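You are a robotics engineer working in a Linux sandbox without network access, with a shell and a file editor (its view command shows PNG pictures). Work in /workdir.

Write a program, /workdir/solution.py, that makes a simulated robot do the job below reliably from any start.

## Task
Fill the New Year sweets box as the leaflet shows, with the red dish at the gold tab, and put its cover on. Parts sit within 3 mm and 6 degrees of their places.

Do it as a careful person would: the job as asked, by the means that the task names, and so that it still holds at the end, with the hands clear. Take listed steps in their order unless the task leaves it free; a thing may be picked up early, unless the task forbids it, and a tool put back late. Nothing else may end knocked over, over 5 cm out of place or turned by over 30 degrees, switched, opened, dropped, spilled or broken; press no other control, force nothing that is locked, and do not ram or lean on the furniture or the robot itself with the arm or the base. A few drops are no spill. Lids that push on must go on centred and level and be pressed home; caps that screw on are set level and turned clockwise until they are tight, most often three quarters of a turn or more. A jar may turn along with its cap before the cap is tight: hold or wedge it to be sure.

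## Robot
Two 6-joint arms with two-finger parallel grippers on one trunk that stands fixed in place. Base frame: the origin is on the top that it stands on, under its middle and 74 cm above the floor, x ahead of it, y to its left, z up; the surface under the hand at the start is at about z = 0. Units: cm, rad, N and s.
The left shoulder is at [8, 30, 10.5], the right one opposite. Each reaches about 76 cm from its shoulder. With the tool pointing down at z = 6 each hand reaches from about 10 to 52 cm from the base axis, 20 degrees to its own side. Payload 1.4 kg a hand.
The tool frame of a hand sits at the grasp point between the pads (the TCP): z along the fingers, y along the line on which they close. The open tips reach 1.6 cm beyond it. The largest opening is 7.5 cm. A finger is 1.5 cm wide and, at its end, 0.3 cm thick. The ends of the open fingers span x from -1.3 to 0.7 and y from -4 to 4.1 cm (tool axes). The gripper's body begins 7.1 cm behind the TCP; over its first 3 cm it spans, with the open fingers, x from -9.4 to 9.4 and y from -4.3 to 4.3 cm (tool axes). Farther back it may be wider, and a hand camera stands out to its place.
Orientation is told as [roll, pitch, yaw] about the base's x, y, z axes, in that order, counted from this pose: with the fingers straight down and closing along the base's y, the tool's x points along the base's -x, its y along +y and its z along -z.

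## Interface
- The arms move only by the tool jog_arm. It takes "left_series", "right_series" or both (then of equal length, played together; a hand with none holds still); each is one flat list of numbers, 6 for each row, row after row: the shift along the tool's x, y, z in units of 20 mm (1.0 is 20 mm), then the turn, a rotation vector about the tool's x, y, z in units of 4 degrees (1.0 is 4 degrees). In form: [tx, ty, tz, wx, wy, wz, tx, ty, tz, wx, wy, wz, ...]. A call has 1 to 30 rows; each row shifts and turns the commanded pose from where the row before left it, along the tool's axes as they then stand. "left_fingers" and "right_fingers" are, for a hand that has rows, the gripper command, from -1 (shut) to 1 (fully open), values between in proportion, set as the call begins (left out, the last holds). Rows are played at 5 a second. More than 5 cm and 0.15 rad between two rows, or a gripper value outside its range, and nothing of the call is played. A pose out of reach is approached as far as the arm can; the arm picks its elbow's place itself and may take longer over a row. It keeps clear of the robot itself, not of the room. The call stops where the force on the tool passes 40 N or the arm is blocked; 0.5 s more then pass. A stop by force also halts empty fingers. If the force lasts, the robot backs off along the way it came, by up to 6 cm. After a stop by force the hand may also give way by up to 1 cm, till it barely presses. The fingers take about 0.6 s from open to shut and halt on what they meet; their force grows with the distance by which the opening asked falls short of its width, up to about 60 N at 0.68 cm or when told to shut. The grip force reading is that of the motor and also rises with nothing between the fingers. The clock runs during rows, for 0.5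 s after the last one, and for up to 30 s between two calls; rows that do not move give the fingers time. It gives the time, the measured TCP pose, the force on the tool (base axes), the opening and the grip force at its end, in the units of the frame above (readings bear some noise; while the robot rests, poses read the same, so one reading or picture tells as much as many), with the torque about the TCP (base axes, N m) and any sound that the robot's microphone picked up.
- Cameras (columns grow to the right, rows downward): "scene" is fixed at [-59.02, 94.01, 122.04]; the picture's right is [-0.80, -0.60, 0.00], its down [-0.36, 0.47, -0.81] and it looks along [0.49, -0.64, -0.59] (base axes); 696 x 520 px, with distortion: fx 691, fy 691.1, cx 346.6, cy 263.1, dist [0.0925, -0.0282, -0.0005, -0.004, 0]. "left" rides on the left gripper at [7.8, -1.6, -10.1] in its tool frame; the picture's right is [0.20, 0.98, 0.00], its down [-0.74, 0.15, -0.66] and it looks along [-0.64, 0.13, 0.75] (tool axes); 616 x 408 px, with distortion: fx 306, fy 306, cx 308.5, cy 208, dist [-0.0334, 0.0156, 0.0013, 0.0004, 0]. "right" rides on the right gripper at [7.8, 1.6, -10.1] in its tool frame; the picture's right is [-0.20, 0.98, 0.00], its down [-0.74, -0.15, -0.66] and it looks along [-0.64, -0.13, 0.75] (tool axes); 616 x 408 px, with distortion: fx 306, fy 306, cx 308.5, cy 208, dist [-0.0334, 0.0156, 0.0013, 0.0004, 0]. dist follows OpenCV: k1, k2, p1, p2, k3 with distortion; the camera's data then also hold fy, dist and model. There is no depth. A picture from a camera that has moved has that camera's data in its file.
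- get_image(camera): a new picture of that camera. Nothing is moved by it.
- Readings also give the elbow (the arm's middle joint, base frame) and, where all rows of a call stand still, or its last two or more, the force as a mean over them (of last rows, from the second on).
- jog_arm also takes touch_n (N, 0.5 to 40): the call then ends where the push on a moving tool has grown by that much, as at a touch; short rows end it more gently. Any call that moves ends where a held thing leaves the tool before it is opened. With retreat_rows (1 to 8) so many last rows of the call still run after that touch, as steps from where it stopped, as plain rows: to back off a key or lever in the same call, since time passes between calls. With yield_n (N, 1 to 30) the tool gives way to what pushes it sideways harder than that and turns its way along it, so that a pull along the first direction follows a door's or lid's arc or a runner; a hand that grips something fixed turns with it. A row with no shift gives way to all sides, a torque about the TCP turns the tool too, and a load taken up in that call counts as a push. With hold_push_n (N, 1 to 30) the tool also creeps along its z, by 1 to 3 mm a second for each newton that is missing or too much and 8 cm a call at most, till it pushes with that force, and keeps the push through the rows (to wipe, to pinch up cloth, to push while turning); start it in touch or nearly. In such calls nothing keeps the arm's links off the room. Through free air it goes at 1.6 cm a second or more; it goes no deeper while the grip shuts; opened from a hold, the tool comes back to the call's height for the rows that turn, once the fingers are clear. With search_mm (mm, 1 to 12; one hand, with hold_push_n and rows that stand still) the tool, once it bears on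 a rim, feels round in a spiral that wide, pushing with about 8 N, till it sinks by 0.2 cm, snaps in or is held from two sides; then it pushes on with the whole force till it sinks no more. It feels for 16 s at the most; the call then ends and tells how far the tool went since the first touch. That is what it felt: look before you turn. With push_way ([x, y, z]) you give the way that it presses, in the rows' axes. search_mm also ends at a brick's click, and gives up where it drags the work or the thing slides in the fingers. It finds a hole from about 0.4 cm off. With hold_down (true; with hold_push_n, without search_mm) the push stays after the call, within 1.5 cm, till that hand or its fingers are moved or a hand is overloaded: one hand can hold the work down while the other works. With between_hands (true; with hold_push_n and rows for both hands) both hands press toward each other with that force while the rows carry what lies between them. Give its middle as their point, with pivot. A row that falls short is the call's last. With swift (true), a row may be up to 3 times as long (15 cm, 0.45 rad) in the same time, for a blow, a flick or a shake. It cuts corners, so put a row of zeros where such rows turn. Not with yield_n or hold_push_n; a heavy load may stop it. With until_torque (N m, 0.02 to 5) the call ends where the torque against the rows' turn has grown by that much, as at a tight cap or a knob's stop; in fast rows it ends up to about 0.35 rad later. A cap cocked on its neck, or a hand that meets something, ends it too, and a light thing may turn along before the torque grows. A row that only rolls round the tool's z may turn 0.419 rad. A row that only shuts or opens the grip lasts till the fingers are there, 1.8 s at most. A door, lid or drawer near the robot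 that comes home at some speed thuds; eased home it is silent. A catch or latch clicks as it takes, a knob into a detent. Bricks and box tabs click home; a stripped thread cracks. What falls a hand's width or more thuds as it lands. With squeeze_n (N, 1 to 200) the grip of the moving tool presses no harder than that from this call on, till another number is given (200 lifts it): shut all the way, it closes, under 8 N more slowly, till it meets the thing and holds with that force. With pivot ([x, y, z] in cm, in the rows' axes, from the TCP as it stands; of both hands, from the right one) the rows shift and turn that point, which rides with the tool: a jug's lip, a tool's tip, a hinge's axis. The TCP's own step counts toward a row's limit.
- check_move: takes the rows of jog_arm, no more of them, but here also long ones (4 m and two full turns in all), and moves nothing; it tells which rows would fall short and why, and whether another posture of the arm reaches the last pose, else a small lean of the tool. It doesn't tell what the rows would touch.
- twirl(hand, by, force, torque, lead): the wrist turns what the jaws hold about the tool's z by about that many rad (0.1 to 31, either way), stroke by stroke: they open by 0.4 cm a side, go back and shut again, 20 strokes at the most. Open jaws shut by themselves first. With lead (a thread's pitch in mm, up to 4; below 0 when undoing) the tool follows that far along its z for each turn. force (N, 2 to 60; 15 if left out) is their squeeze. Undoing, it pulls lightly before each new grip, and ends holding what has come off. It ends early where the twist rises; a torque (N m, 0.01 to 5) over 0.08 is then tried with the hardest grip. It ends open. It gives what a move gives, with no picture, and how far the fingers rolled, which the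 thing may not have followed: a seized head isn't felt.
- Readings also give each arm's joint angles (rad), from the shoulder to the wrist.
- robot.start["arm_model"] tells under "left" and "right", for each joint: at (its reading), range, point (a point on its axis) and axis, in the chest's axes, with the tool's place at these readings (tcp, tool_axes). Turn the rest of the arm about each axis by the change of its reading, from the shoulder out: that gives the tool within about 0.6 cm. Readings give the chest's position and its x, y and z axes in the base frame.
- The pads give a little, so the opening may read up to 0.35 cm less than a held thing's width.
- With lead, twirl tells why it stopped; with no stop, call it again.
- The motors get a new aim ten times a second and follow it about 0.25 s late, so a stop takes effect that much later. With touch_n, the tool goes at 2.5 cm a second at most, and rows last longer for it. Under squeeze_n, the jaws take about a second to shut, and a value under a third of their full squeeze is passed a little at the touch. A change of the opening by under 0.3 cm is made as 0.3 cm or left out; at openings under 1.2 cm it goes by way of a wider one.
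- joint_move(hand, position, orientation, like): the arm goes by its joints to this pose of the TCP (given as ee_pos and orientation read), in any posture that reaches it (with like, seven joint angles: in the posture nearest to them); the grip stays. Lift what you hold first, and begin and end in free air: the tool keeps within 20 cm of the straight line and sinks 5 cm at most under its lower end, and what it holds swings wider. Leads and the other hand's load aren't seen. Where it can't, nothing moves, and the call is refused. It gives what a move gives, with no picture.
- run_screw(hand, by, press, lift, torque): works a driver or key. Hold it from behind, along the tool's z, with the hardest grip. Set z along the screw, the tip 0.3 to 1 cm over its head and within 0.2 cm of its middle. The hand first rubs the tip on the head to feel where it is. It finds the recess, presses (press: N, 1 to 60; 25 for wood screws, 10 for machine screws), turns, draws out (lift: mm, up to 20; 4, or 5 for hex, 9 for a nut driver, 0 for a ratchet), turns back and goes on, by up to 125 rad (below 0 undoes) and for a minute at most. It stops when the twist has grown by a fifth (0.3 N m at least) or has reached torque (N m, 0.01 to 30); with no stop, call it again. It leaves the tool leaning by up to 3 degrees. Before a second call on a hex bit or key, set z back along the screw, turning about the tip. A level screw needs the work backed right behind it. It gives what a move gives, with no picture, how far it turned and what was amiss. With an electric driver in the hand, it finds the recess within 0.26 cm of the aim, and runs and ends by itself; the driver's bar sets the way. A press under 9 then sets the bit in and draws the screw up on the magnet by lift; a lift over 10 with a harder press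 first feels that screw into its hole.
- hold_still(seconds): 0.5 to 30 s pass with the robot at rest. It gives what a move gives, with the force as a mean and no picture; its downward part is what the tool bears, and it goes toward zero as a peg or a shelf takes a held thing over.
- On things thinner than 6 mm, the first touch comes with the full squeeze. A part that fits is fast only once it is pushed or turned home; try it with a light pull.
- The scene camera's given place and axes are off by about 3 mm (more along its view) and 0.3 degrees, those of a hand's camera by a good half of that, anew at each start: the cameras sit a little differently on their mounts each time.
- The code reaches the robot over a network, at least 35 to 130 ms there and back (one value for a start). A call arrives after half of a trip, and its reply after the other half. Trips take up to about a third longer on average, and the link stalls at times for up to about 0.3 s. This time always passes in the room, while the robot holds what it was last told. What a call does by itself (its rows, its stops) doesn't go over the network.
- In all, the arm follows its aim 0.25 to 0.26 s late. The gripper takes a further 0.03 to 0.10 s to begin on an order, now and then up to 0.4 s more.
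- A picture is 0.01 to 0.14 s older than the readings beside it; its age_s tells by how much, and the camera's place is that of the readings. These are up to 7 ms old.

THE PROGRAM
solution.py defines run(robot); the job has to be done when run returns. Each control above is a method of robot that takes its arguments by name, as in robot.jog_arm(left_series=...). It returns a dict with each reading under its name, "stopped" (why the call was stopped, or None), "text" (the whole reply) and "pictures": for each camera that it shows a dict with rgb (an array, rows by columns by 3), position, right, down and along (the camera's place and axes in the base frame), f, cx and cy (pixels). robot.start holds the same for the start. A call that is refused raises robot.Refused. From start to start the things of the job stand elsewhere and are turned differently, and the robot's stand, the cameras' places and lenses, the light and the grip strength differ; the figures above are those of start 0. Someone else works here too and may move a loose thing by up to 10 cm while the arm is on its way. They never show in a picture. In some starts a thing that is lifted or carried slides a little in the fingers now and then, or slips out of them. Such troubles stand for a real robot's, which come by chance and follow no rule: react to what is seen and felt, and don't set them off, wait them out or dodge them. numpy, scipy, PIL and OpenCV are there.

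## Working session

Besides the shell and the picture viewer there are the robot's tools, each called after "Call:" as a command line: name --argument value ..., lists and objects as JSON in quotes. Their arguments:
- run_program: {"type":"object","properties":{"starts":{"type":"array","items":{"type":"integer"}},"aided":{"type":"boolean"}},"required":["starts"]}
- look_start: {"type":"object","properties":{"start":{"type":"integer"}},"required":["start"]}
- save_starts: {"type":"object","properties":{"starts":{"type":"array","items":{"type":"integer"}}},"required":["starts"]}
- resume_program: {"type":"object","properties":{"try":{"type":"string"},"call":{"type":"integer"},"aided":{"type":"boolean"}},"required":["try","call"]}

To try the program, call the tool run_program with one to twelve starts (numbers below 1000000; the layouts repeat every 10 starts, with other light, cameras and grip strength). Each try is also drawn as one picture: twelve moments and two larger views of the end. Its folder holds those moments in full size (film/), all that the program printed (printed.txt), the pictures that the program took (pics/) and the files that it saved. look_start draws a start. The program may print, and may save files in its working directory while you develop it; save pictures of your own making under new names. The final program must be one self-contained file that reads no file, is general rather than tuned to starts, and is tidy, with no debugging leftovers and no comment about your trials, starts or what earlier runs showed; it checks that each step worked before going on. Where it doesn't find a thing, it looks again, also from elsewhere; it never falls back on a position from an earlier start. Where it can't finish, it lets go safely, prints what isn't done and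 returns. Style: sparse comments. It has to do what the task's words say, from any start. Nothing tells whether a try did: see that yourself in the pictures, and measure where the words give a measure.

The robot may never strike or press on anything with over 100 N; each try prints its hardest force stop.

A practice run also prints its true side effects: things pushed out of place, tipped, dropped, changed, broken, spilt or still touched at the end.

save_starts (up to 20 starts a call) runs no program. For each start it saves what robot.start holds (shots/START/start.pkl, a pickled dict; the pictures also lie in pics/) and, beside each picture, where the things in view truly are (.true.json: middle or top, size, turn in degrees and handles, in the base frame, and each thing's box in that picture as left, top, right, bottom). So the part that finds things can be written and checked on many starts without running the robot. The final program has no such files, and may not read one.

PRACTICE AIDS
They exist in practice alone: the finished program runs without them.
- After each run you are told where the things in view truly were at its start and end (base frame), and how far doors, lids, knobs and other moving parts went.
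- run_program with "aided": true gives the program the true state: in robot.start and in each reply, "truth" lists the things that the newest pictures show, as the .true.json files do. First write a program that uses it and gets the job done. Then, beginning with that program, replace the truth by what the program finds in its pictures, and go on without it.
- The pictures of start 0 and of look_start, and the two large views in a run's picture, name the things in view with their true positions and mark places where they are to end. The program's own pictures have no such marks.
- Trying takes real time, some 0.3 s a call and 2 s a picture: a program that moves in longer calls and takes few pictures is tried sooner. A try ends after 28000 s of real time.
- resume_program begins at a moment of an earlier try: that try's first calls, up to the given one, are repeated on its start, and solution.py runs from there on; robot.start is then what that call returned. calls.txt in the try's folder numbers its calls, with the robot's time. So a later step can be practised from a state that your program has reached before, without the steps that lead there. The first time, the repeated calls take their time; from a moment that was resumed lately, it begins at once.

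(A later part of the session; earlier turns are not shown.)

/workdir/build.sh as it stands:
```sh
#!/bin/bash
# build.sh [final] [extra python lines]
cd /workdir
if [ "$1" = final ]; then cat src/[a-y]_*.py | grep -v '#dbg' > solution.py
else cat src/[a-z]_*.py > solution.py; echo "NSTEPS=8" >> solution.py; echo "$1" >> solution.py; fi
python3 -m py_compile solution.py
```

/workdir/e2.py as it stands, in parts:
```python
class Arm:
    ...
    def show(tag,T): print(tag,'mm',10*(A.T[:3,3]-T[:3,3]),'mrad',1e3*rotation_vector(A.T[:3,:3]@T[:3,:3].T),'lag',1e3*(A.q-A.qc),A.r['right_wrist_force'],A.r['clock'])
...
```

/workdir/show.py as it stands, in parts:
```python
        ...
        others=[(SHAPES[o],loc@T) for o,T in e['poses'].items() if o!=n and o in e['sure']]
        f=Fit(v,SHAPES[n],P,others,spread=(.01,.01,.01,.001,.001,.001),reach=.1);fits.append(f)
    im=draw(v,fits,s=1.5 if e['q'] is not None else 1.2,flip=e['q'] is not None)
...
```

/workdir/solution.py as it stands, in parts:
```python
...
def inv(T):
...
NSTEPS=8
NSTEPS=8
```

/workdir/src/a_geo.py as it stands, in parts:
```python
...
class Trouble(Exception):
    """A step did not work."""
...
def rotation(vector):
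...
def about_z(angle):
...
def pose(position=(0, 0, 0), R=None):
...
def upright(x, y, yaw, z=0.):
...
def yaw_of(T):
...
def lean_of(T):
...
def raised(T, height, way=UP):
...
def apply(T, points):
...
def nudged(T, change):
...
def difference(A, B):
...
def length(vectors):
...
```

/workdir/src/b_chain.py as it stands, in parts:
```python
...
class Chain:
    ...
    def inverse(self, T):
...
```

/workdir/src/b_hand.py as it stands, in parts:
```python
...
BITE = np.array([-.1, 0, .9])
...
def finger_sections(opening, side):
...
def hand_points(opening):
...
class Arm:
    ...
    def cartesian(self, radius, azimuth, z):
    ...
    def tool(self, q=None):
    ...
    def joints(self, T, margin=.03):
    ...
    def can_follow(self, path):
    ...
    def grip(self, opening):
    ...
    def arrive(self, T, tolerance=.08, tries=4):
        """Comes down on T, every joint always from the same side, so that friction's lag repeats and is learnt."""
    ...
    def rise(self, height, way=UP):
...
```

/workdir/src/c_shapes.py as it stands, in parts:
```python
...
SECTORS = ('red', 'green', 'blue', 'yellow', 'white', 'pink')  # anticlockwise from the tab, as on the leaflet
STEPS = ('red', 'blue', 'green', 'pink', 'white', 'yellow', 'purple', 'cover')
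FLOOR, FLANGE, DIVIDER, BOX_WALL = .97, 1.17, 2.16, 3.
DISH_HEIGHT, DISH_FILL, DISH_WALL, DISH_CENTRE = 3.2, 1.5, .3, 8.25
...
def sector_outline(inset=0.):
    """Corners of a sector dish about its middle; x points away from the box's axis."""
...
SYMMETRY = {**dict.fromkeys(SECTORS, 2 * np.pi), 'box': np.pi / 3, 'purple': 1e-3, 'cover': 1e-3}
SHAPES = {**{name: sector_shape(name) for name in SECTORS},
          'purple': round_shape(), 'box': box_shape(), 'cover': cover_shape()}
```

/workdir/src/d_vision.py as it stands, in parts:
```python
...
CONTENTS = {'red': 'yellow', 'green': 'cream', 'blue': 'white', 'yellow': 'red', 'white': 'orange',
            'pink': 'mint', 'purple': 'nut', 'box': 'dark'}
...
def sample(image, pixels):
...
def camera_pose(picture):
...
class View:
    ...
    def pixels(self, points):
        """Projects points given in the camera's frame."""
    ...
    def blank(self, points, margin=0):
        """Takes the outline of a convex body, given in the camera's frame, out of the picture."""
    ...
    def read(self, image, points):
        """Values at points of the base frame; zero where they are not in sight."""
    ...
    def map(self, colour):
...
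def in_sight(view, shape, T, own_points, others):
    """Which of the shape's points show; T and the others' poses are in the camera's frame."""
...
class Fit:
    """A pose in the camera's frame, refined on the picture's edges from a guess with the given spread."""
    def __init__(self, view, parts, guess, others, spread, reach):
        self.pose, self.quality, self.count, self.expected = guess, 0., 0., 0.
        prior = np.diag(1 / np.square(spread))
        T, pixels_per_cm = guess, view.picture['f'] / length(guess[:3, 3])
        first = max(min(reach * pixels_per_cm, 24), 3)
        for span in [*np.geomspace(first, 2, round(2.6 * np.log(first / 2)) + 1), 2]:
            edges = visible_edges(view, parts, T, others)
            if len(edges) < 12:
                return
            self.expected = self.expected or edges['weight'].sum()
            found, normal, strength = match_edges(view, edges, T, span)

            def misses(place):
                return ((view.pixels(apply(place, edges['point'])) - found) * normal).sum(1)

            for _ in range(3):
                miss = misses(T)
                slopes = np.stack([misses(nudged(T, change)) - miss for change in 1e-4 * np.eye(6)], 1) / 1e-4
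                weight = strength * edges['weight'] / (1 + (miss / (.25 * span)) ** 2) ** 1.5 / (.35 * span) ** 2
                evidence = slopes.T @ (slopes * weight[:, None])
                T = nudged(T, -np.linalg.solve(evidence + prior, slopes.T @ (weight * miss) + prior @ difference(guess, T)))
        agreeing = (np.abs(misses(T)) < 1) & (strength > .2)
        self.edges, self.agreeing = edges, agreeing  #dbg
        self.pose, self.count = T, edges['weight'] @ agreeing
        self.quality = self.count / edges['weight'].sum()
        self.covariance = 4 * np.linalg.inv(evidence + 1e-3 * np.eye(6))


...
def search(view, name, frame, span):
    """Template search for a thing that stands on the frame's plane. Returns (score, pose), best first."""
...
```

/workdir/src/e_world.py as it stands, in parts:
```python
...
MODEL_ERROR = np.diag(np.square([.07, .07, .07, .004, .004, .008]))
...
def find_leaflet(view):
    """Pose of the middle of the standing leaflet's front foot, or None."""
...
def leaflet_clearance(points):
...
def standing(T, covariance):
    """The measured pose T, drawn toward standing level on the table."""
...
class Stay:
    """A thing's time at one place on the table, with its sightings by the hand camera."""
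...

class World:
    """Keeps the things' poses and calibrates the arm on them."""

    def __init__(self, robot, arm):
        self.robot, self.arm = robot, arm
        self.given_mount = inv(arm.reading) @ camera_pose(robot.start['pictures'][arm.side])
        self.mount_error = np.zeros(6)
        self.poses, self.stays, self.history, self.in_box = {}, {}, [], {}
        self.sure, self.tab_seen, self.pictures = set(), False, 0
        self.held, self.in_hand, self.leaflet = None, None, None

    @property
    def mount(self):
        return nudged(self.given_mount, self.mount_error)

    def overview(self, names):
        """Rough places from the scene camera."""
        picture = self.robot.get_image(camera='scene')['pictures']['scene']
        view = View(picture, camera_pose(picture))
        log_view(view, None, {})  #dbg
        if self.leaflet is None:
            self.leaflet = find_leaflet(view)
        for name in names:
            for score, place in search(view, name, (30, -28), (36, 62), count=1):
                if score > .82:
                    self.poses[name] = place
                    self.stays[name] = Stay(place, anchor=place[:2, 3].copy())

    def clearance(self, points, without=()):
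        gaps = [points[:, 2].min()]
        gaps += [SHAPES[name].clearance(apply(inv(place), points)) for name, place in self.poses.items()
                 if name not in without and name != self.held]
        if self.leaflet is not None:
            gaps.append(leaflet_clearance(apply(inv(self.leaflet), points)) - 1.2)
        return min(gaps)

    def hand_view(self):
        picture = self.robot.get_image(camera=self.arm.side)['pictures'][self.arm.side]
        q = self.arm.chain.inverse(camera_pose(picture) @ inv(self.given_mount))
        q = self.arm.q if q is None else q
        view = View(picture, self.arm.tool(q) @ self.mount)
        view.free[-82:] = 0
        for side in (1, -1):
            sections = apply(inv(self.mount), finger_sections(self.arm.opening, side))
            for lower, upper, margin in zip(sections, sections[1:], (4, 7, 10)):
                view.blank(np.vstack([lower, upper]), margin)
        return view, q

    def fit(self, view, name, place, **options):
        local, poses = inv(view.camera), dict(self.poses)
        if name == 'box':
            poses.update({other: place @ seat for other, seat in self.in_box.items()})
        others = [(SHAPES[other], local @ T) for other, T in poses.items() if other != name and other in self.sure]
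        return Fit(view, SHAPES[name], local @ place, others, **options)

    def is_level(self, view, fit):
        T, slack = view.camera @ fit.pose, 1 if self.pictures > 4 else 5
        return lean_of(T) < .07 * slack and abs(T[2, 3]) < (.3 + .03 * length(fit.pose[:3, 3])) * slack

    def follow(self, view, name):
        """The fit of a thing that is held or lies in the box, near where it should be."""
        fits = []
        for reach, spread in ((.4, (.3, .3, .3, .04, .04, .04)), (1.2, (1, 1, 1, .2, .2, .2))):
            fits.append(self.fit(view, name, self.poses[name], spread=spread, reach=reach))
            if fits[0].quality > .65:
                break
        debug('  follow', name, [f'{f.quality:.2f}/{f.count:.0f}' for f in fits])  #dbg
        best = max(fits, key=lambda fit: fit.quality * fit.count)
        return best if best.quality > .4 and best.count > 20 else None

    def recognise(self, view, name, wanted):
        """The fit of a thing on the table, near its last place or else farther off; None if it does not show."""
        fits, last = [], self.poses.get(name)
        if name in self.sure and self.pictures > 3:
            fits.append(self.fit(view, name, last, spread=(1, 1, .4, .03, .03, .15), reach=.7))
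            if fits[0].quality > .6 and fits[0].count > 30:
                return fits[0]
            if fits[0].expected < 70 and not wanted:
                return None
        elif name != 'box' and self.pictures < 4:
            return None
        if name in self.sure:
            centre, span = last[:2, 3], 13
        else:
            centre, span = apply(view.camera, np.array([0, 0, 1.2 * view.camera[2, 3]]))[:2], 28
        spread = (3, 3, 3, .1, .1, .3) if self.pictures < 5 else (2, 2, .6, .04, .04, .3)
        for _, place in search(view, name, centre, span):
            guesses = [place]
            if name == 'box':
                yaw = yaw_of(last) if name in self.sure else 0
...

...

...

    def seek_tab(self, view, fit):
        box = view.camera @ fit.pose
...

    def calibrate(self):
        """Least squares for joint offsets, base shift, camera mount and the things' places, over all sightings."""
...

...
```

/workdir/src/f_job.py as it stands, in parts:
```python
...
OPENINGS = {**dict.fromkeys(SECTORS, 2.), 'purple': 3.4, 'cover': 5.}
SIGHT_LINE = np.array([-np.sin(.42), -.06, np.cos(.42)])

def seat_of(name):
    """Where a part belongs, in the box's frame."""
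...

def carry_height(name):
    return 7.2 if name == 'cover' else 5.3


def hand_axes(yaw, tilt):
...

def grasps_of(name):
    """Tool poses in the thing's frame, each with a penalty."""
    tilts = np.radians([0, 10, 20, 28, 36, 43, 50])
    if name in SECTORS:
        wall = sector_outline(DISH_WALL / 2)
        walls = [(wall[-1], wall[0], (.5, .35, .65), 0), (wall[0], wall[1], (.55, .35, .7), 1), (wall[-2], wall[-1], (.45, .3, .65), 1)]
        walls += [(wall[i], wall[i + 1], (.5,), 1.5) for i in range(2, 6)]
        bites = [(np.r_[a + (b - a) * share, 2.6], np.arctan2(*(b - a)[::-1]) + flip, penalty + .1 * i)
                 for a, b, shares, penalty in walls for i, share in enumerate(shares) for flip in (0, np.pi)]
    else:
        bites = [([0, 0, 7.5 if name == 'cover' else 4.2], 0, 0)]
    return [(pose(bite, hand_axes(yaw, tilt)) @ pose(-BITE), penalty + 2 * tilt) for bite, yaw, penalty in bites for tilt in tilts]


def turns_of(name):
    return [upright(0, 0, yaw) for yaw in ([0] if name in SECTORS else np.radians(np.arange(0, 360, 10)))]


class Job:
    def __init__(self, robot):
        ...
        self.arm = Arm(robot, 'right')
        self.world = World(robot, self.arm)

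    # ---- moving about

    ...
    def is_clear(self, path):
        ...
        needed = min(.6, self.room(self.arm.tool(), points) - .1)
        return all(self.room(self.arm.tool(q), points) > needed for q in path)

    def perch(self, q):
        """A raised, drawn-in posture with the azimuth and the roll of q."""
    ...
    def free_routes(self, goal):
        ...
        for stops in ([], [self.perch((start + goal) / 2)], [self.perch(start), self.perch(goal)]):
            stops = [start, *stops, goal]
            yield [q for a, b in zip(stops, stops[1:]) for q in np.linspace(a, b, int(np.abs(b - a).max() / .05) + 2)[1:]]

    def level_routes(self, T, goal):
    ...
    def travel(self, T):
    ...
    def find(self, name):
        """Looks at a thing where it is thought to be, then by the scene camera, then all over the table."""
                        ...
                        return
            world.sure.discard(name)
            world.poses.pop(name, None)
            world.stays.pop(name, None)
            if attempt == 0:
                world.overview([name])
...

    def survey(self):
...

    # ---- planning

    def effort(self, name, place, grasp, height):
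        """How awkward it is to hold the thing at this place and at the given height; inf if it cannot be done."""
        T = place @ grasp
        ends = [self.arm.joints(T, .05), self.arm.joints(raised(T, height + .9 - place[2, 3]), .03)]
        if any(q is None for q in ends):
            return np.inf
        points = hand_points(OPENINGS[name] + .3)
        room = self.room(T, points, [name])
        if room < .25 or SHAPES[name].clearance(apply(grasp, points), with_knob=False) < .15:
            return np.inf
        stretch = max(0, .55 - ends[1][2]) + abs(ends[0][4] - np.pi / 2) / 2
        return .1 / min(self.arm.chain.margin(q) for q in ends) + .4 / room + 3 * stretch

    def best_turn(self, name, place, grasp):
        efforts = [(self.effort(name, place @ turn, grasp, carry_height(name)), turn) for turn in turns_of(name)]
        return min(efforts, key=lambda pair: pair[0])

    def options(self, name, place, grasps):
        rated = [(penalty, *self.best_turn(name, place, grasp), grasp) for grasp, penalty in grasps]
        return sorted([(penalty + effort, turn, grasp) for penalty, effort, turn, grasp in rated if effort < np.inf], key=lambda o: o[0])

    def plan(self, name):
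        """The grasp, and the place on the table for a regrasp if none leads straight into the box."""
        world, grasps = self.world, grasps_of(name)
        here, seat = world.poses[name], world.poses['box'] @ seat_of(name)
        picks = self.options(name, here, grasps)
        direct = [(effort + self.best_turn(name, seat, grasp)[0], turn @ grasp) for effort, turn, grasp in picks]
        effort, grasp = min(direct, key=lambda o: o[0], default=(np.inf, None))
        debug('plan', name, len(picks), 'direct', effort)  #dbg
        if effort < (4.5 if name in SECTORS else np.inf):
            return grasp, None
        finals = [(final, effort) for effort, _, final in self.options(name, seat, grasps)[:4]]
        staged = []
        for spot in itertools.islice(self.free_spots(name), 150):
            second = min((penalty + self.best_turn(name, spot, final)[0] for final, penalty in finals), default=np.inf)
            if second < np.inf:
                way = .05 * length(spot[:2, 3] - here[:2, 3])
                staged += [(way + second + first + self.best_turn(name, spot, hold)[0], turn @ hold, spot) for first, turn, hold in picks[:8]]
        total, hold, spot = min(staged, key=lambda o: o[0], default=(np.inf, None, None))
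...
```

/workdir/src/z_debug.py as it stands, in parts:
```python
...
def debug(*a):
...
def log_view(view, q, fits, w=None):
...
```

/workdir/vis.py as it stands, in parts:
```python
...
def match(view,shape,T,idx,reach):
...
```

```bash
cd /workdir && python3 - <<'E'
s=open('src/e_world.py').read()
a=s.index('class World:'); b=s.index('    def seek_tab(')
s=s[:a]+'''class World:
    """Keeps the things' poses and calibrates the arm on them.

    A thing stands on the table (stays), is seated (in_box), is held, or else lies askew.
    """

    def __init__(self, robot, arm):
        self.robot, self.arm = robot, arm
        self.given_mount = inv(arm.reading) @ camera_pose(robot.start['pictures'][arm.side])
        self.mount_error = np.zeros(6)
        self.poses, self.stays, self.history, self.in_box, self.seen = {}, {}, [], {}, {}
        self.sure, self.handled, self.tab_seen, self.pictures = set(), set(), False, 0
        self.held, self.in_hand, self.leaflet = None, None, None

    @property
    def mount(self):
        return nudged(self.given_mount, self.mount_error)

    def overview(self, names):
        """Rough places from the scene camera."""
        picture = self.robot.get_image(camera='scene')['pictures']['scene']
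        view = View(picture, camera_pose(picture))
        log_view(view, None, {})  #dbg
        if self.leaflet is None:
            self.leaflet = find_leaflet(view)
        for name in names:
            score, place = search(view, name, pose([30, -28, 0]), (36, 62))[0]
            if score > .82:
                self.poses[name] = place
                self.stays[name] = Stay(place, anchor=place[:2, 3].copy())

    def clearance(self, points, without=()):
        gaps = [points[:, 2].min()]
        gaps += [SHAPES[name].clearance(apply(inv(place), points)) for name, place in self.poses.items()
                 if name not in without and name != self.held]
        if self.leaflet is not None:
            gaps.append(leaflet_clearance(apply(inv(self.leaflet), points)) - 1.2)
        return min(gaps)

    def hand_view(self):
        picture = self.robot.get_image(camera=self.arm.side)['pictures'][self.arm.side]
        q = self.arm.chain.inverse(camera_pose(picture) @ inv(self.given_mount))
        q = self.arm.q if q is None else q
        view = View(picture, self.arm.tool(q) @ self.mount)
        view.free[-82:] = 0
        for side in (1, -1):
            sections = apply(inv(self.mount), finger_sections(self.arm.opening, side))
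            for lower, upper, margin in zip(sections, sections[1:], (4, 7, 10)):
                view.blank(np.vstack([lower, upper]), margin)
        return view, q

    def obstacles(self, view, without):
        return [(SHAPES[name], inv(view.camera) @ self.poses[name]) for name in SHAPES if name in self.sure - set(without)]

    def fit(self, view, name, place, spread, reach):
        """Fits a thing near the place; the box is fitted together with the rims of the dishes in it."""
        inside = {other: seat for other, seat in self.in_box.items() if name == 'box' and other != 'cover'}
        parts = [(SHAPES[name], SHAPES[name].edges, pose())] + [(SHAPES[n], SHAPES[n].rim, seat) for n, seat in inside.items()]
        return Fit(view, parts, inv(view.camera) @ place, self.obstacles(view, [name, *inside]), spread, reach)

    def is_on_table(self, view, name, fit):
        T, slack = view.camera @ fit.pose, 1 if self.pictures > 4 else 5
        if name in self.handled and length((T - self.poses['box'])[:2, 3]) < 14:
            return False
        return lean_of(T) < .07 * slack and abs(T[2, 3]) < (.3 + .03 * length(fit.pose[:3, 3])) * slack

    def is_credible(self, view, name, fit):
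        if fit.quality < .5 or fit.count < 45:
            return False
        if not (self.is_on_table(view, name, fit) or name in self.handled and 0 < (view.camera @ fit.pose)[2, 3] < 8):
            return False
        if name in ('box', 'cover'):
            return True
        shape = SHAPES[name]
        sweets = shape.sweets[in_sight(view, shape, fit.pose, shape.sweets, self.obstacles(view, [name]))]
        return len(sweets) > 3 and sample(view.map(CONTENTS[name]), view.pixels(apply(fit.pose, sweets))).mean() > .3

    def follow(self, view, name):
        """The fit of a thing that is held or seated, near where it should be; None if it does not show."""
        fits = []
        for reach, shift, turn in ((.4, .3, .04), (1.2, 1., .2), (2.5, 1., .4)):
            if all(fit.quality < .65 for fit in fits):
                fits.append(self.fit(view, name, self.poses[name], [shift] * 3 + [turn] * 3, reach))
        debug('  follow', name, [f'{f.quality:.2f}/{f.count:.0f}' for f in fits])  #dbg
        best = max(fits, key=lambda fit: fit.merit)
        return best if best.quality > .4 and best.count > 20 else None

    def guesses(self, view, name, centre, span, least):
        """Rough poses of a thing that stands on the table."""
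        found = [place for score, place in search(view, name, upright(*centre, 0), span) if score > least]
        if name != 'box':
            return found
        yaw = yaw_of(self.poses[name]) if name in self.sure else 0
        found = [upright(*place[:2, 3], yaw + turn) for place in found for turn in (0, .35, -.35)]
        return found + [place @ inv(seat) for dish, seat in self.in_box.items() if dish in SECTORS
                        for score, place in search(view, dish, upright(*centre, 0, FLOOR), span + 9)[:1] if score > .7]

    def askew_guesses(self, view, name, centre, span):
        """Rough poses of a thing that lies on others."""
        leans = [(0, 0, 1.), (0, 0, 3.5)] + [(lean, way, 2.5) for lean, ways in ((.35, 6), (.7, 8)) for way in np.arange(ways) * 2 * np.pi / ways]
        frames = [pose([*centre, z], rotation(about_z(way)[:, 0] * lean)) for lean, way, z in leans]
        found = [match for frame in frames for match in search(view, name, frame, span)[:2]]
        return [place for score, place in sorted(found, key=lambda match: -match[0])[:8] if score > .45]

    def recognise(self, view, name, wanted):
        """The fit of a loose thing, near its last place or else farther off; None if it does not show."""
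        fits = []

        def best():
            return max((fit for fit in fits if self.is_credible(view, name, fit)), key=lambda fit: fit.merit, default=None)

        if name in self.sure and self.pictures > 3:
            spread = (1, 1, .4, .03, .03, .15) if name in self.stays or name == 'box' else (.7, .7, .7, .1, .1, .1)
            fits.append(self.fit(view, name, self.poses[name], spread, .7))
            if fits[0].quality > .6 and fits[0].count > 30:
                return fits[0]
        elif name != 'box' and self.pictures < 4:
            return None
        if name in self.sure:
            centre, span = self.poses[name][:2, 3], 13
        else:
            centre, span = apply(view.camera, np.array([0, 0, 1.2 * view.camera[2, 3]]))[:2], 28
        spread = (3, 3, 3, .1, .1, .3) if self.pictures < 5 else (2, 2, .6, .04, .04, .3)
        guesses = self.guesses(view, name, centre, span, .35 if wanted else .65)
        fits += [self.fit(view, name, guess, spread, 1.8 if name == 'box' else 1.2) for guess in guesses]
        if wanted and name in self.handled and (best() is None or best().quality < .7):
            fits += [self.fit(view, name, guess, (2, 2, 2, .25, .25, .3), 1.2) for guess in self.askew_guesses(view, name, centre, span)]
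        if wanted: debug('  sought', name, [f'{f.quality:.2f}/{f.count:.0f}' for f in fits])  #dbg
        return best()

    def look(self, *wanted):
        """Takes a hand picture and updates what it shows. Returns the poses as measured in this picture."""
        view, q = self.hand_view()
        self.pictures += 1
        fits = {}
        if self.held:
            self.poses[self.held] = self.arm.tool(q) @ self.in_hand
        for name in sorted(SHAPES, key=lambda name: (name != self.held, name != 'box')):
            if name == self.held or name in self.in_box:
                fit = (name == self.held or name in wanted) and self.follow(view, name)
            else:
                fit = self.recognise(view, name, name in wanted)
            if fit:
                fits[name] = fit
                self.record(view, q, name, fit)
        self.calibrate()
        view.camera = self.arm.tool(q) @ self.mount
        if 'box' in fits and not self.in_box:
            self.seek_tab(view, fits['box'])
        self.seen = {name: standing(view.camera @ fit.pose, fit.covariance) if name in self.stays else view.camera @ fit.pose
                     for name, fit in fits.items()}
        self.poses.update({name: self.poses['box'] @ seat for name, seat in self.in_box.items()})
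        if self.held in self.seen:
            self.in_hand = inv(self.arm.tool(q)) @ self.seen[self.held]
        log_view(view, q, fits, self)  #dbg
        return self.seen

    def record(self, view, q, name, fit):
        self.sure.add(name)
        self.poses[name] = view.camera @ fit.pose
        if name == self.held or name in self.handled and not self.is_on_table(view, name, fit):
            self.stays.pop(name, None)
            return
        place, stay = standing(self.poses[name], fit.covariance), self.stays.get(name)
        distance = length(fit.pose[:3, 3])
        moved = length(place[:2, 3] - stay.place[:2]) if stay else np.inf
        if stay and not stay.sightings:
            stay = Stay(place, stay.anchor if moved < 7 else None)
        elif moved > (.045 * distance if self.pictures > 4 else 8):
            if moved < np.inf: debug('  new stay', name, moved)  #dbg
            stay = Stay(place)
        if not stay.sightings:
            self.history.append(stay)
        self.stays[name], self.poses[name] = stay, place
        covariance = fit.covariance + MODEL_ERROR * (distance / 20) ** 2
        stay.sightings.append((q, fit.pose, np.linalg.inv(np.linalg.cholesky(covariance)), SYMMETRY[name]))
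        if name == 'box':
            self.poses.update({other: place @ seat for other, seat in self.in_box.items()})

'''+s[b:]
open('src/e_world.py','w').write(s)
s=open('src/d_vision.py').read()
s=s.replace("self.pose, self.quality, self.count, self.expected = guess, 0., 0., 0.","self.pose, self.quality, self.count, self.merit = guess, 0., 0., 0.\n        self.expected = 0  #dbg")
s=s.replace("            self.expected = self.expected or edges['weight'].sum()\n","")
s=s.replace("        self.covariance = 4","        self.merit = self.quality * self.count\n        self.covariance = 4")
open('src/d_vision.py','w').write(s)

s=open('src/f_job.py').read()
def sub(a,b):
    global s
    assert s.count(a)==1,a
    s=s.replace(a,b)
sub('''def carry_height(name):''','''def turned_like(name, place, model):
    """The place; for a round thing, turned about its axis as the model is."""
    return place if name in SECTORS else place @ upright(0, 0, yaw_of(inv(place) @ model))


def offset(name, target, place):
    return difference(turned_like(name, target, place), place)


def carry_height(name):''')
a=s.index('def grasps_of'); b=s.index('def turns_of')
s=s[:a]+'''def grasps_of(name):
    """Tool poses in the thing's frame, each with a penalty."""
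    if name in SECTORS:
        wall = sector_outline(DISH_WALL / 2)
        walls = [(wall[-1], wall[0], (.5, .35, .65), 0), (wall[0], wall[1], (.55, .35, .7), 1), (wall[-2], wall[-1], (.45, .3, .65), 1)]
        walls += [(wall[i], wall[i + 1], (.5,), 1.5) for i in range(2, 6)]
        bites = [(np.r_[a + (b - a) * share, 2.4], np.arctan2(*(b - a)[::-1]) + flip, penalty + .1 * i)
                 for a, b, shares, penalty in walls for i, share in enumerate(shares) for flip in (0, np.pi)]
    else:
        bites = [([0, 0, 7.3 if name == 'cover' else 4.], 0, 0)]
    return [(pose(bite, hand_axes(yaw, tilt)) @ pose(-BITE), penalty + 2 * max(tilt, -2 * tilt))
            for bite, yaw, penalty in bites for tilt in np.radians([-28, -14, 0, 10, 20, 28, 36, 43, 50])]


'''+s[b:]
sub("        return all(self.room(self.arm.tool(q), points) > needed for q in path)\n","        return all(self.room(self.arm.tool(q), points) > needed for q in path)\n")
sub('''            stops = [start, *stops, goal]
            yield [q for a, b in zip(stops, stops[1:]) for q in np.linspace(a, b, int(np.abs(b - a).max() / .05) + 2)[1:]]
''','''            yield through([start, *stops, goal])

    def is_allowed(self, T):
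        """Whether the robot can take the pose without meeting itself."""
        start, goal, above = self.arm.q, self.arm.joints(T), self.arm.joints(raised(T, 5.))
        return goal is not None and above is not None and self.arm.can_follow(through([start, self.perch(start), self.perch(goal), above, goal]))
''')
sub('''class Job:''','''def through(stops):
    return [q for a, b in zip(stops, stops[1:]) for q in np.linspace(a, b, int(np.abs(b - a).max() / .05) + 2)[1:]]


class Job:''')
sub('''            world.sure.discard(name)
            world.poses.pop(name, None)
            world.stays.pop(name, None)
''','''            world.sure.discard(name)
''')
a=s.index('    # ---- planning')
s=s[:a]+'''    # ---- planning

    def effort(self, name, place, grasp):
        """How awkward it is to hold the thing at this place and to lift it; inf if it cannot be done."""
        T = place @ grasp
        ends = [self.arm.joints(T, .05)]
        ends.append(None if ends[0] is None else self.arm.joints(raised(T, max(4.5, carry_height(name) + .9 - place[2, 3]))))
        if ends[1] is None:
            return np.inf
        points = hand_points(OPENINGS[name] + .3)
        room = self.room(T, points, [name])
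        if room < .25 or SHAPES[name].clearance(apply(grasp, points), with_knob=False) < .05:
            return np.inf
        stretch = max(0, .55 - ends[1][2]) + abs(ends[0][4] - np.pi / 2) / 2
        failures = sum(length(difference(T, other) * [1, 1, 1, 6, 6, 6]) < 1.5 for other in self.failed)
        return .1 / min(self.arm.chain.margin(q) for q in ends) + .4 / room + 3 * stretch + 2 * failures

    def holds(self, name, place, grasp):
        """Ways to hold the thing at the place, as (effort, tool pose), easiest first."""
        rated = [(self.effort(name, place @ turn, grasp), place @ turn @ grasp) for turn in turns_of(name)]
        return sorted([pair for pair in rated if pair[0] < np.inf], key=lambda pair: pair[0])

    def options(self, name, place):
        """Grasps that work at the place, as (effort, tool pose, grasp), easiest first."""
        return sorted([(penalty + effort, T, grasp) for grasp, penalty in grasps_of(name)
                       for effort, T in self.holds(name, place, grasp)[:1]], key=lambda option: option[0])

    def first_allowed(self, moves):
        """The easiest of the moves (effort, tool pose to take, tool pose to leave, spot) that the robot allows."""
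        for move in sorted(moves, key=lambda move: move[0])[:12]:
            if self.is_allowed(move[1]) and self.is_allowed(move[2]):
                return move
            debug('  not allowed', move[0], move[1][:3, 3], move[2][:3, 3])  #dbg
        return np.inf, None, None, None

    def plan(self, name):
        """The tool pose to take the thing with, and a spot for a regrasp if no grasp leads straight into the box."""
        here, seat = self.world.poses[name], self.world.poses['box'] @ seat_of(name)
        picks = self.options(name, here)
        best = self.first_allowed([(first + second, take, leave, None) for first, take, grasp in picks
                                   for second, leave in self.holds(name, seat, grasp)[:1]])
        debug('plan', name, len(picks), 'direct', best[0])  #dbg
        if best[0] > (4.5 if name in SECTORS else 12):
            finals, staged = self.options(name, seat)[:4], []
            for spot in itertools.islice(self.free_spots(name, here), 200):
                last = min((final + effort for final, _, grasp in finals for effort, _ in self.holds(name, spot, grasp)[:1]), default=np.inf)
                if last < best[0] - 1:
                    way = .05 * length((spot - here)[:2, 3])
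                    staged += [(way + first + second + last, take, leave, spot) for first, take, grasp in picks[:8]
                               for second, leave in self.holds(name, spot, grasp)[:1]]
            staged = self.first_allowed(staged)
            debug('  staged', staged[0])  #dbg
            best = staged if staged[0] < np.inf else best
        if best[0] == np.inf:
            raise Trouble('there is no way to take it')
        return best[1], best[3]

    def free_spots(self, name, near):
        """Free places on the table, within the spread of the things, nearest first."""
        world = self.world
        table = cv2.convexHull(np.array([self.arm.base, *[stay.place[:2] for stay in world.history]], np.float32))
        spots = [self.arm.cartesian(radius, azimuth, 0) for radius in range(23, 48, 3) for azimuth in np.arange(-2, 1.3, 3 / radius)]
        for spot in sorted(spots, key=lambda spot: length(spot - near[:3, 3])):
            if cv2.pointPolygonTest(table, (spot[0], spot[1]), True) > -2:
                for turn in np.radians(np.arange(0, 360, 30)) if name in SECTORS else [0]:
                    place = upright(*spot[:2], yaw_of(near) + turn)
                    if world.clearance(apply(raised(place, 2.), SHAPES[name].hull), [name]) > 1.8:
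                        yield place

    # ---- handling

    def pick(self, name, T):
        """Takes the thing with the tool pose T and lifts it. Returns False if it has to be planned anew."""
        arm, world = self.arm, self.world
        planned, way = world.poses[name], world.poses[name][:3, 2]
        arm.grip(OPENINGS[name])
        self.failed.append(T)
        if not self.travel(raised(T, 4.5, way)):
            raise Trouble('there is no way to it')
        if name not in world.look(name):
            raise Trouble('it is not in sight')
        place, grasp = turned_like(name, world.seen[name], planned), inv(planned) @ T
        change = difference(planned, place)
        debug('pick', name, change, 'grasp', grasp[:3, 3], np.degrees(np.arccos(-grasp[2, 2])), 'lean', np.degrees(lean_of(place)))  #dbg
        if length(change[:3]) > 1.2 or length(change[3:]) > .15 or self.effort(name, place, grasp) == np.inf:
            return False
        T, way = place @ grasp, place[:3, 2]
        if not arm.arrive(raised(T, 2.4, way), .15, 2) or arm.lower(T, 1.3, way) > .5:
            raise Trouble('the fingers did not get down to it')
        world.in_hand = taken = inv(arm.tool()) @ place
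        world.handled.add(name)
        world.stays.pop(name, None)
        arm.grip(0)
        debug('gripped', arm.opening, arm.reply['right_finger_force'], arm.reply['right_wrist_force'], (arm.tool()[:3, 3] - T[:3, 3]) * 10)  #dbg
        if abs(arm.opening - WIDTHS[name]) > .2 + .15 * WIDTHS[name] or arm.opening < .08:
            raise Trouble('the fingers did not shut on it')
        world.held = name
        self.failed.pop()
        arm.rise(max(2., carry_height(name) + .4 - apply(place, SHAPES[name].hull)[:, 2].min()))
        if name not in world.look() and name not in world.look():
            raise Trouble('it does not show in the hand')
        slide = offset(name, taken, world.in_hand)
        debug('in hand', slide[:3] * 10, np.degrees(slide[3:]), arm.opening)  #dbg
        if slide[2] < -.5 or length(slide[3:]) > .2:
            raise Trouble('it has slid in the fingers')
        return True

    def tool_for(self, name, place):
        """The tool pose that brings the held thing to the place; round things keep their present turn."""
        return turned_like(name, place, self.arm.tool() @ self.world.in_hand) @ inv(self.world.in_hand)

    def carry(self, name, place):
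        """Brings the held thing over the place."""
        holds = self.holds(name, place, inv(self.world.in_hand))[:6] or [(np.inf, self.tool_for(name, place))]
        return any(self.travel(raised(T, carry_height(name) + .3 - place[2, 3])) for _, T in holds)

    def release(self):
        arm, world = self.arm, self.world
        name, world.held = world.held, None
        world.poses[name] = arm.tool() @ world.in_hand
        arm.grip(OPENINGS[name])
        arm.rise(5.)

    def set_down(self, name, spot):
        if not self.carry(name, spot):
            return False
        self.world.look()
        if self.world.clearance(apply(raised(spot, 2.), SHAPES[name].hull)) < .5:
            return False
        T = self.tool_for(name, spot)
        self.arm.arrive(raised(T, 1.5), .3, 1)
        if self.arm.lower(raised(T, -.2)) > 1.:
            self.arm.rise(3.)
            return False
        self.release()
        self.world.look(name)
        return True

    def sight(self, name):
        """How far the held thing is from its seat."""
        for _ in range(2):
            seen = self.world.look('box')
            if 'box' in seen and name in seen:
                return offset(name, seen['box'] @ seat_of(name), seen[name])
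        raise Trouble('it or the box does not show')

    def insert(self, name):
        """Lowers the held thing to its seat, lining it up above each rim that it has to pass."""
        arm, world, seat = self.arm, self.world, seat_of(name)
        for _ in range(3):
            if not self.carry(name, world.poses['box'] @ seat):
                raise Trouble('there is no way to carry it')
            if length(self.sight(name)[:2]) < 1.5:
                break
        for level, tolerance in LEVELS[name]:
            for attempt in range(5):
                goal = raised(self.tool_for(name, world.seen['box'] @ seat), level - seat[2, 3])
                if attempt == 0 and level < 4:
                    arm.lower(goal, 1.2)
                else:
                    arm.arrive(goal, .1, 3)
                miss = self.sight(name)
                debug('insert', level, attempt, miss[:3] * 10, np.degrees(miss[3:]), arm.opening)  #dbg
                if length(miss[:2]) + 3 * abs(miss[5]) < tolerance + .02 * attempt:
                    break
        arm.lower(raised(self.tool_for(name, world.seen['box'] @ seat), -.12))
        miss = self.sight(name)
        debug('bottom', miss[:3] * 10, np.degrees(miss[3:]))  #dbg
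        if miss[2] > .55:
            arm.rise(carry_height(name) + .3 - seat[2, 3] - miss[2])
            return False
        self.release()
        world.stays.pop('box', None)
        world.look('box', name)
        return True

    def is_seated(self, name):
        """Judges by the newest picture, and keeps the record of what is in the box."""
        world, seat = self.world, seat_of(name)
        if name in world.seen and 'box' in world.seen and name != world.held:
            place = inv(world.seen['box']) @ world.seen[name]
            miss = offset(name, seat, place)
            if length(miss[:2]) < 3: debug('seated?', name, miss[:3] * 10, np.degrees(miss[3:]))  #dbg
            world.in_box.pop(name, None)
            if length(miss[:2]) < (.22 if name == 'cover' else .45) and abs(miss[2]) < .45 and length(miss[3:]) < .075:
                world.in_box[name] = seat @ upright(*np.clip(.6 * miss[[0, 1, 5]], [-.12, -.12, -.02], [.12, .12, .02]))
        return name in world.in_box

    def free_hand(self):
        """Puts down what is held, if possible on a free spot, and lifts the hand."""
        arm, world = self.arm, self.world
        name = world.held
        try:
            if name:
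                low = apply(arm.tool() @ world.in_hand, SHAPES[name].hull)[:, 2].min()
                if low < carry_height(name) - .3:
                    arm.rise(carry_height(name) + .3 - low)
                here = arm.tool() @ world.in_hand
                spots = (spot for spot in self.free_spots(name, here) if self.holds(name, spot, inv(world.in_hand)))
                if not any(self.set_down(name, spot) for spot in itertools.islice(spots, 8)):
                    arm.lower(raised(arm.tool(), -carry_height(name) - 1))
                    self.release()
                return
        except Slipped:
            pass
        self.let_go()

    def let_go(self):
        arm, world = self.arm, self.world
        if world.held:
            world.poses[world.held] = arm.tool() @ world.in_hand
        name, world.held, arm.gripping = world.held, None, False
        if arm.opening > .08:
            arm.grip(max(arm.opening, OPENINGS[name] if name else arm.opening + 1.5 * (arm.opening < 1.9)))
        arm.rise(np.clip(14 - arm.tool()[2, 3], 3, 8))

    def transfer(self, name):
        self.failed = []
        for attempt in range(12):
            try:
                if name not in self.world.sure or attempt and name not in self.world.seen:
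                    self.find(name)
                if self.is_seated(name):
                    return
                T, spot = self.plan(name)
                if not self.pick(name, T):
                    continue
                if not (self.set_down(name, spot) if spot is not None else any(self.insert(name) for _ in range(3))):
                    raise Trouble('it did not go down to its place')
            except Slipped as trouble:
                debug('SLIPPED', name, trouble)  #dbg
                self.let_go()
                self.world.seen = {}
            except Trouble as trouble:
                debug('TROUBLE', name, trouble)  #dbg
                self.free_hand()
                self.world.seen = {}
        raise Trouble(f'the {name} part would not go in')


def run(robot):
    job = Job(robot)
    job.survey()
    debug('cal', np.degrees(job.arm.offsets), job.arm.shift, job.world.mount_error[:3], np.degrees(job.world.mount_error[3:]))  #dbg
    for n, T in job.world.poses.items(): debug(n, T[:2, 3], np.degrees(yaw_of(T)))  #dbg
    for name in STEPS[:NSTEPS]:
        job.transfer(name)
    job.travel(job.arm.tool(job.perch(job.arm.q)))
'''
sub("SIGHT_LINE =","""WIDTHS = {**dict.fromkeys(SECTORS, .25), 'purple': 1.45, 'cover': 2.45}
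LEVELS = {**dict.fromkeys(STEPS, ((4.7, .18), (2.65, .12))), 'cover': ((4.8, .3), (3.5, .2), (1.75, .1))}
SIGHT_LINE =""")
sub("        self.world = World(robot, self.arm)\n","        self.world = World(robot, self.arm)\n        self.failed = []\n")
open('src/f_job.py','w').write(s)
s=open('show.py').read()
s=s.replace("f=Fit(v,SHAPES[n],P,others,spread=(.01,.01,.01,.001,.001,.001),reach=.1)","inside={o:t for o,t in e['in_box'].items() if n=='box' and o!='cover'};others=[(SHAPES[o],loc@T) for o,T in e['poses'].items() if o!=n and o in e['sure'] and o not in inside];f=Fit(v,[(SHAPES[n],SHAPES[n].edges,pose())]+[(SHAPES[o],SHAPES[o].rim,t) for o,t in inside.items()],P,others,(.01,.01,.01,.001,.001,.001),.1)")
open('show.py','w').write(s)
E
./build.sh "NSTEPS=8"
```

```text
(no output)
```

Call:
run_program --starts '[1,3]'

```text
start 1: the program crashed; ended at 323 s after 245 calls; force stops 0; side effects: none; picture: runs/011_start1/film.png
truly, at the start (base frame, cm): lacquer sweets box middle [26.9, -24.2, 1.5], turned -92.0 degrees; ginger dish middle [30.6, -61.7, 1.6], turned -86.0 degrees; lotus seed dish middle [45.1, -50.0, 1.6], turned -109.0 degrees; coconut dish middle [20.7, -46.0, 1.6], turned -95.0 degrees; melon seed dish middle [48.2, -69.8, 1.6], turned 66.0 degrees; kumquat dish middle [14.1, -59.9, 1.6], turned 5.0 degrees; winter melon dish middle [31.1, -45.8, 1.6], turned -91.0 degrees; peanut dish middle [48.8, -4.1, 2.5], turned -74.0 degrees; sweets box cover middle [42.0, 17.3, 4.2], turned -6.0 degrees
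truly, at the end (base frame, cm): lacquer sweets box middle [26.9, -24.2, 1.5], turned -92.0 degrees; ginger dish middle [19.6, -24.0, 2.6], turned 89.0 degrees; lotus seed dish middle [23.6, -31.4, 2.6], turned 149.0 degrees; coconut dish middle [31.8, -31.6, 2.6], turned -151.0 degrees; melon seed dish middle [48.2, -69.8, 1.6], turned 66.0 degrees; kumquat dish middle [32.1, -17.3, 2.6], turned -31.0 degrees; winter melon dish middle [23.9, -17.1, 2.6], turned 29.0 degrees; peanut dish middle [48.8, -4.1, 2.5], turned -74.0 degrees; sweets box cover middle [42.0, 17.3, 4.2], turned -6.0 degrees
Traceback (most recent call last):
  File "solution.py", line 1345, in run
    job.transfer(name)
    ~~~~~~~~~~~~^^^^^^
  File "solution.py", line 1336, in transfer
    raise Trouble(f'the {name} part would not go in')
<run_path>.Trouble: the yellow part would not go in

start 3: the program crashed; ended at 113 s after 84 calls; force stops 0; side effects: none; picture: runs/011_start3/film.png
truly, at the start (base frame, cm): lacquer sweets box middle [29.1, -21.5, 1.5], turned -88.0 degrees; ginger dish middle [31.1, -72.0, 1.6], turned 84.0 degrees; lotus seed dish middle [45.9, -47.5, 1.6], turned -104.0 degrees; coconut dish middle [10.6, -46.8, 1.6], turned 34.0 degrees; melon seed dish middle [60.5, -60.1, 1.6], turned 11.0 degrees; kumquat dish middle [8.1, -65.8, 1.6], turned 144.0 degrees; winter melon dish middle [31.4, -52.1, 1.6], turned -83.0 degrees; peanut dish middle [49.9, -10.9, 2.5], turned -87.0 degrees; sweets box cover middle [36.0, 12.7, 4.2], turned 72.0 degrees; leaflet middle [65.7, -26.6, 13.3], turned -90.0 degrees
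truly, at the end (base frame, cm): lacquer sweets box middle [29.1, -21.5, 1.5], turned -88.0 degrees; ginger dish middle [31.1, -72.0, 1.6], turned 84.0 degrees; lotus seed dish middle [45.9, -47.5, 1.6], turned -104.0 degrees; coconut dish middle [10.6, -46.8, 1.6], turned 34.0 degrees; melon seed dish middle [60.5, -60.1, 1.6], turned 11.0 degrees; kumquat dish middle [8.1, -65.8, 1.6], turned 144.0 degrees; winter melon dish middle [31.4, -52.1, 1.6], turned -83.0 degrees; peanut dish middle [49.9, -10.9, 2.5], turned -87.0 degrees; sweets box cover middle [36.0, 12.7, 4.2], turned 72.0 degrees; folded pink t-shirt middle [25.3, 90.7, 5.2], turned -90.0 degrees; folded white t-shirt middle [26.0, 90.7, 3.1], turned -89.0 degrees; folded blue t-shirt middle [24.7, 91.3, 1.0], turned -91.0 degrees
Traceback (most recent call last):
  File "solution.py", line 1345, in run
    job.transfer(name)
    ~~~~~~~~~~~~^^^^^^
  File "solution.py", line 1336, in transfer
    raise Trouble(f'the {name} part would not go in')
<run_path>.Trouble: the red part would not go in
```

```bash
cd /workdir; grep "insert\|bottom\|seated\|in hand\|TROUBLE\|SLIP\|plan\|staged\|allowed\|STOP\|ROUTE" runs/011_start1/debug.txt | head -70; echo;  grep -v "arrive\|lower" runs/011_start3/debug.txt | tail -n +14 | head -40
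```

```text
plan red 18 direct 2.18
in hand [-1.39 -3.12  1.02] [-0.64  0.08 -0.18] 0.25
insert 4.7 0 [ 1.27 -0.4  37.93] [-0.68  1.09  0.35] 0.25
insert 2.65 0 [-0.08 -0.39 17.95] [-0.1   0.23  0.23] 0.25
bottom [-0.16 -0.05  1.95] [0.21 0.16 0.18]
seated? red [-1.36  4.56  5.24] [ 3.49  4.2  -0.53]
plan red 28 direct 1.93
seated? red [ 4.43  2.93 -7.96] [2.81 1.43 0.36]
plan red 0 direct inf
  staged inf
TROUBLE red there is no way to take it
seated? red [ 1.33 -1.01 -1.5 ] [-2.76 -1.31 -0.39]
plan blue 41 direct 2.68
in hand [-1.59 -0.12  3.95] [-0.49  1.55 -0.29] 0.28
insert 4.7 0 [ 0.41  0.28 38.42] [ 0.12 -0.33  0.16] 0.28
insert 2.65 0 [ 0.26  0.19 16.39] [ 0.15 -0.25  0.18] 0.28
bottom [-0.06 -0.37  2.92] [ 0.12  0.15 -0.24]
seated? blue [ 1.05 -0.81 -0.33] [-0.25 -0.03 -0.  ]
plan green 14 direct 1.92
in hand [0.62 0.23 1.26] [-0.05  0.58  0.04] 0.28
insert 4.7 0 [ 0.63 -0.59 36.53] [-0.1  -0.22  0.1 ] 0.28
insert 2.65 0 [-1.3   0.66 18.59] [0.77 0.71 0.46] 0.28
insert 2.65 1 [-1.34 -0.1  16.15] [0.15 0.4  0.03] 0.28
bottom [ 0.01 -0.27  1.52] [-0.67  0.07 -0.42]
seated? green [1.02 0.23 0.32] [ 0.17  0.36 -0.24]
plan pink 41 direct 1.67
in hand [-2.31  0.28  0.32] [-0.52  0.54 -0.32] 0.25
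insert 4.7 0 [ 1.75 -0.05 37.98] [-0.26  0.11  0.52] 0.25
insert 4.7 1 [ 0.96 -1.28 37.28] [-0.19 -0.01 -0.15] 0.25
insert 2.65 0 [-0.53  0.29 13.85] [ 0.01  0.28 -0.12] 0.25
bottom [-0.11  0.27  0.64] [ 0.54 -0.2  -0.01]
seated? pink [-0.03 -0.01 -0.09] [-0.36  0.47 -0.08]
plan white 43 direct 1.74
in hand [-0.2   1.1   1.13] [ 0.57  0.2  -0.08] 0.25
insert 4.7 0 [ 0.91  0.51 37.61] [-0.09  0.1   0.44] 0.25
insert 2.65 0 [-0.58 -0.47 15.88] [-0.23  0.14  0.15] 0.25
bottom [-0.37 -0.44  0.1 ] [-0.22 -0.05  0.03]
seated? white [-0.5  -0.44  0.  ] [-0.14  0.3  -0.08]
plan yellow 0 direct inf
  staged inf
TROUBLE yellow there is no way to take it
plan yellow 0 direct inf
  staged inf
TROUBLE yellow there is no way to take it
plan yellow 0 direct inf
  staged inf
TROUBLE yellow there is no way to take it
plan yellow 0 direct inf
  staged inf
TROUBLE yellow there is no way to take it
plan yellow 0 direct inf
  staged inf
TROUBLE yellow there is no way to take it
plan yellow 0 direct inf
  staged inf
TROUBLE yellow there is no way to take it
plan yellow 0 direct inf
  staged inf
TROUBLE yellow there is no way to take it
plan yellow 0 direct inf
  staged inf
TROUBLE yellow there is no way to take it
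plan yellow 0 direct inf
  staged inf
TROUBLE yellow there is no way to take it
plan yellow 0 direct inf
  staged inf
TROUBLE yellow there is no way to take it
plan yellow 0 direct inf
  staged inf

  new stay pink 1.53
LOOK 8 t 41.5 tcp [ 22.15 -47.19  17.36] red:0.89/137 blue:0.87/92 pink:0.88/63
  sought green ['0.87/131', '0.28/37', '0.25/28', '0.26/41']
LOOK 9 t 48.8 tcp [ 41.37 -46.58  14.69] red:0.86/32 green:0.87/131 pink:0.79/45
  sought white ['0.88/118', '0.28/40', '0.16/19', '0.46/56']
LOOK 10 t 52.3 tcp [  7.83 -61.68  14.24] red:0.74/92 white:0.88/118
  sought yellow ['0.75/105', '0.29/43', '0.22/32', '0.14/21']
LOOK 11 t 56.9 tcp [ 50.14 -55.24  16.48] yellow:0.75/105
  sought cover ['0.68/84']
LOOK 12 t 63.9 tcp [32.37  5.81 13.32] cover:0.68/84
cal [-0.49 -0.16 -0.7  -0.95 -1.45  1.94] [-0.68 -1.07 -0.06] [0.05 0.08 0.05] [ 0.   -0.07 -0.07]
red [ 30.98 -73.37] 173.16
green [ 45.82 -48.39] -14.1
blue [ 10.37 -47.68] 124.02
yellow [ 60.6  -61.04] 101.09
white [  7.82 -67.01] -126.21
pink [ 31.29 -53.11] 6.69
purple [ 49.92 -11.78] -166.11
box [ 29.94 -22.28] -178.13
cover [36.09 12.37] 36.54
plan red 0 direct inf
  staged inf
TROUBLE red there is no way to take it
LOOK 13 t 75.7 tcp [ 27.61 -67.95  13.16] red:0.88/100
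plan red 0 direct inf
  staged inf
TROUBLE red there is no way to take it
LOOK 14 t 79.2 tcp [ 27.66 -68.1   12.84] red:0.86/96
plan red 0 direct inf
  staged inf
TROUBLE red there is no way to take it
LOOK 15 t 82.7 tcp [ 27.57 -68.    13.08] red:0.89/100
plan red 0 direct inf
  staged inf
TROUBLE red there is no way to take it
LOOK 16 t 86.2 tcp [ 27.62 -68.    13.13] red:0.85/99
plan red 0 direct inf
  staged inf
TROUBLE red there is no way to take it
LOOK 17 t 89.8 tcp [ 27.6  -68.01  13.14] red:0.86/101
```

```bash
cd /workdir && grep -n "LOOK 1[4-9]" runs/011_start1/debug.txt; python3 show.py 011_start1 15 16 17 18
```

```text
53:LOOK 14 t 89.0 tcp [ 22.81 -22.88   4.37] red:0.74/91 box:0.81/114
56:LOOK 15 t 93.9 tcp [ 22.67 -22.96   8.91] box:0.90/164 red:0.58/84
60:LOOK 16 t 96.2 tcp [ 22.41 -22.78   9.43] box:0.88/158 red:0.53/70 purple:0.77/35
67:LOOK 18 t 111.4 tcp [ 22.68 -44.99  17.19] blue:0.82/106 white:0.78/51 pink:0.91/37
69:LOOK 19 t 114.7 tcp [ 10.52 -51.82  17.15] white:0.90/74
```

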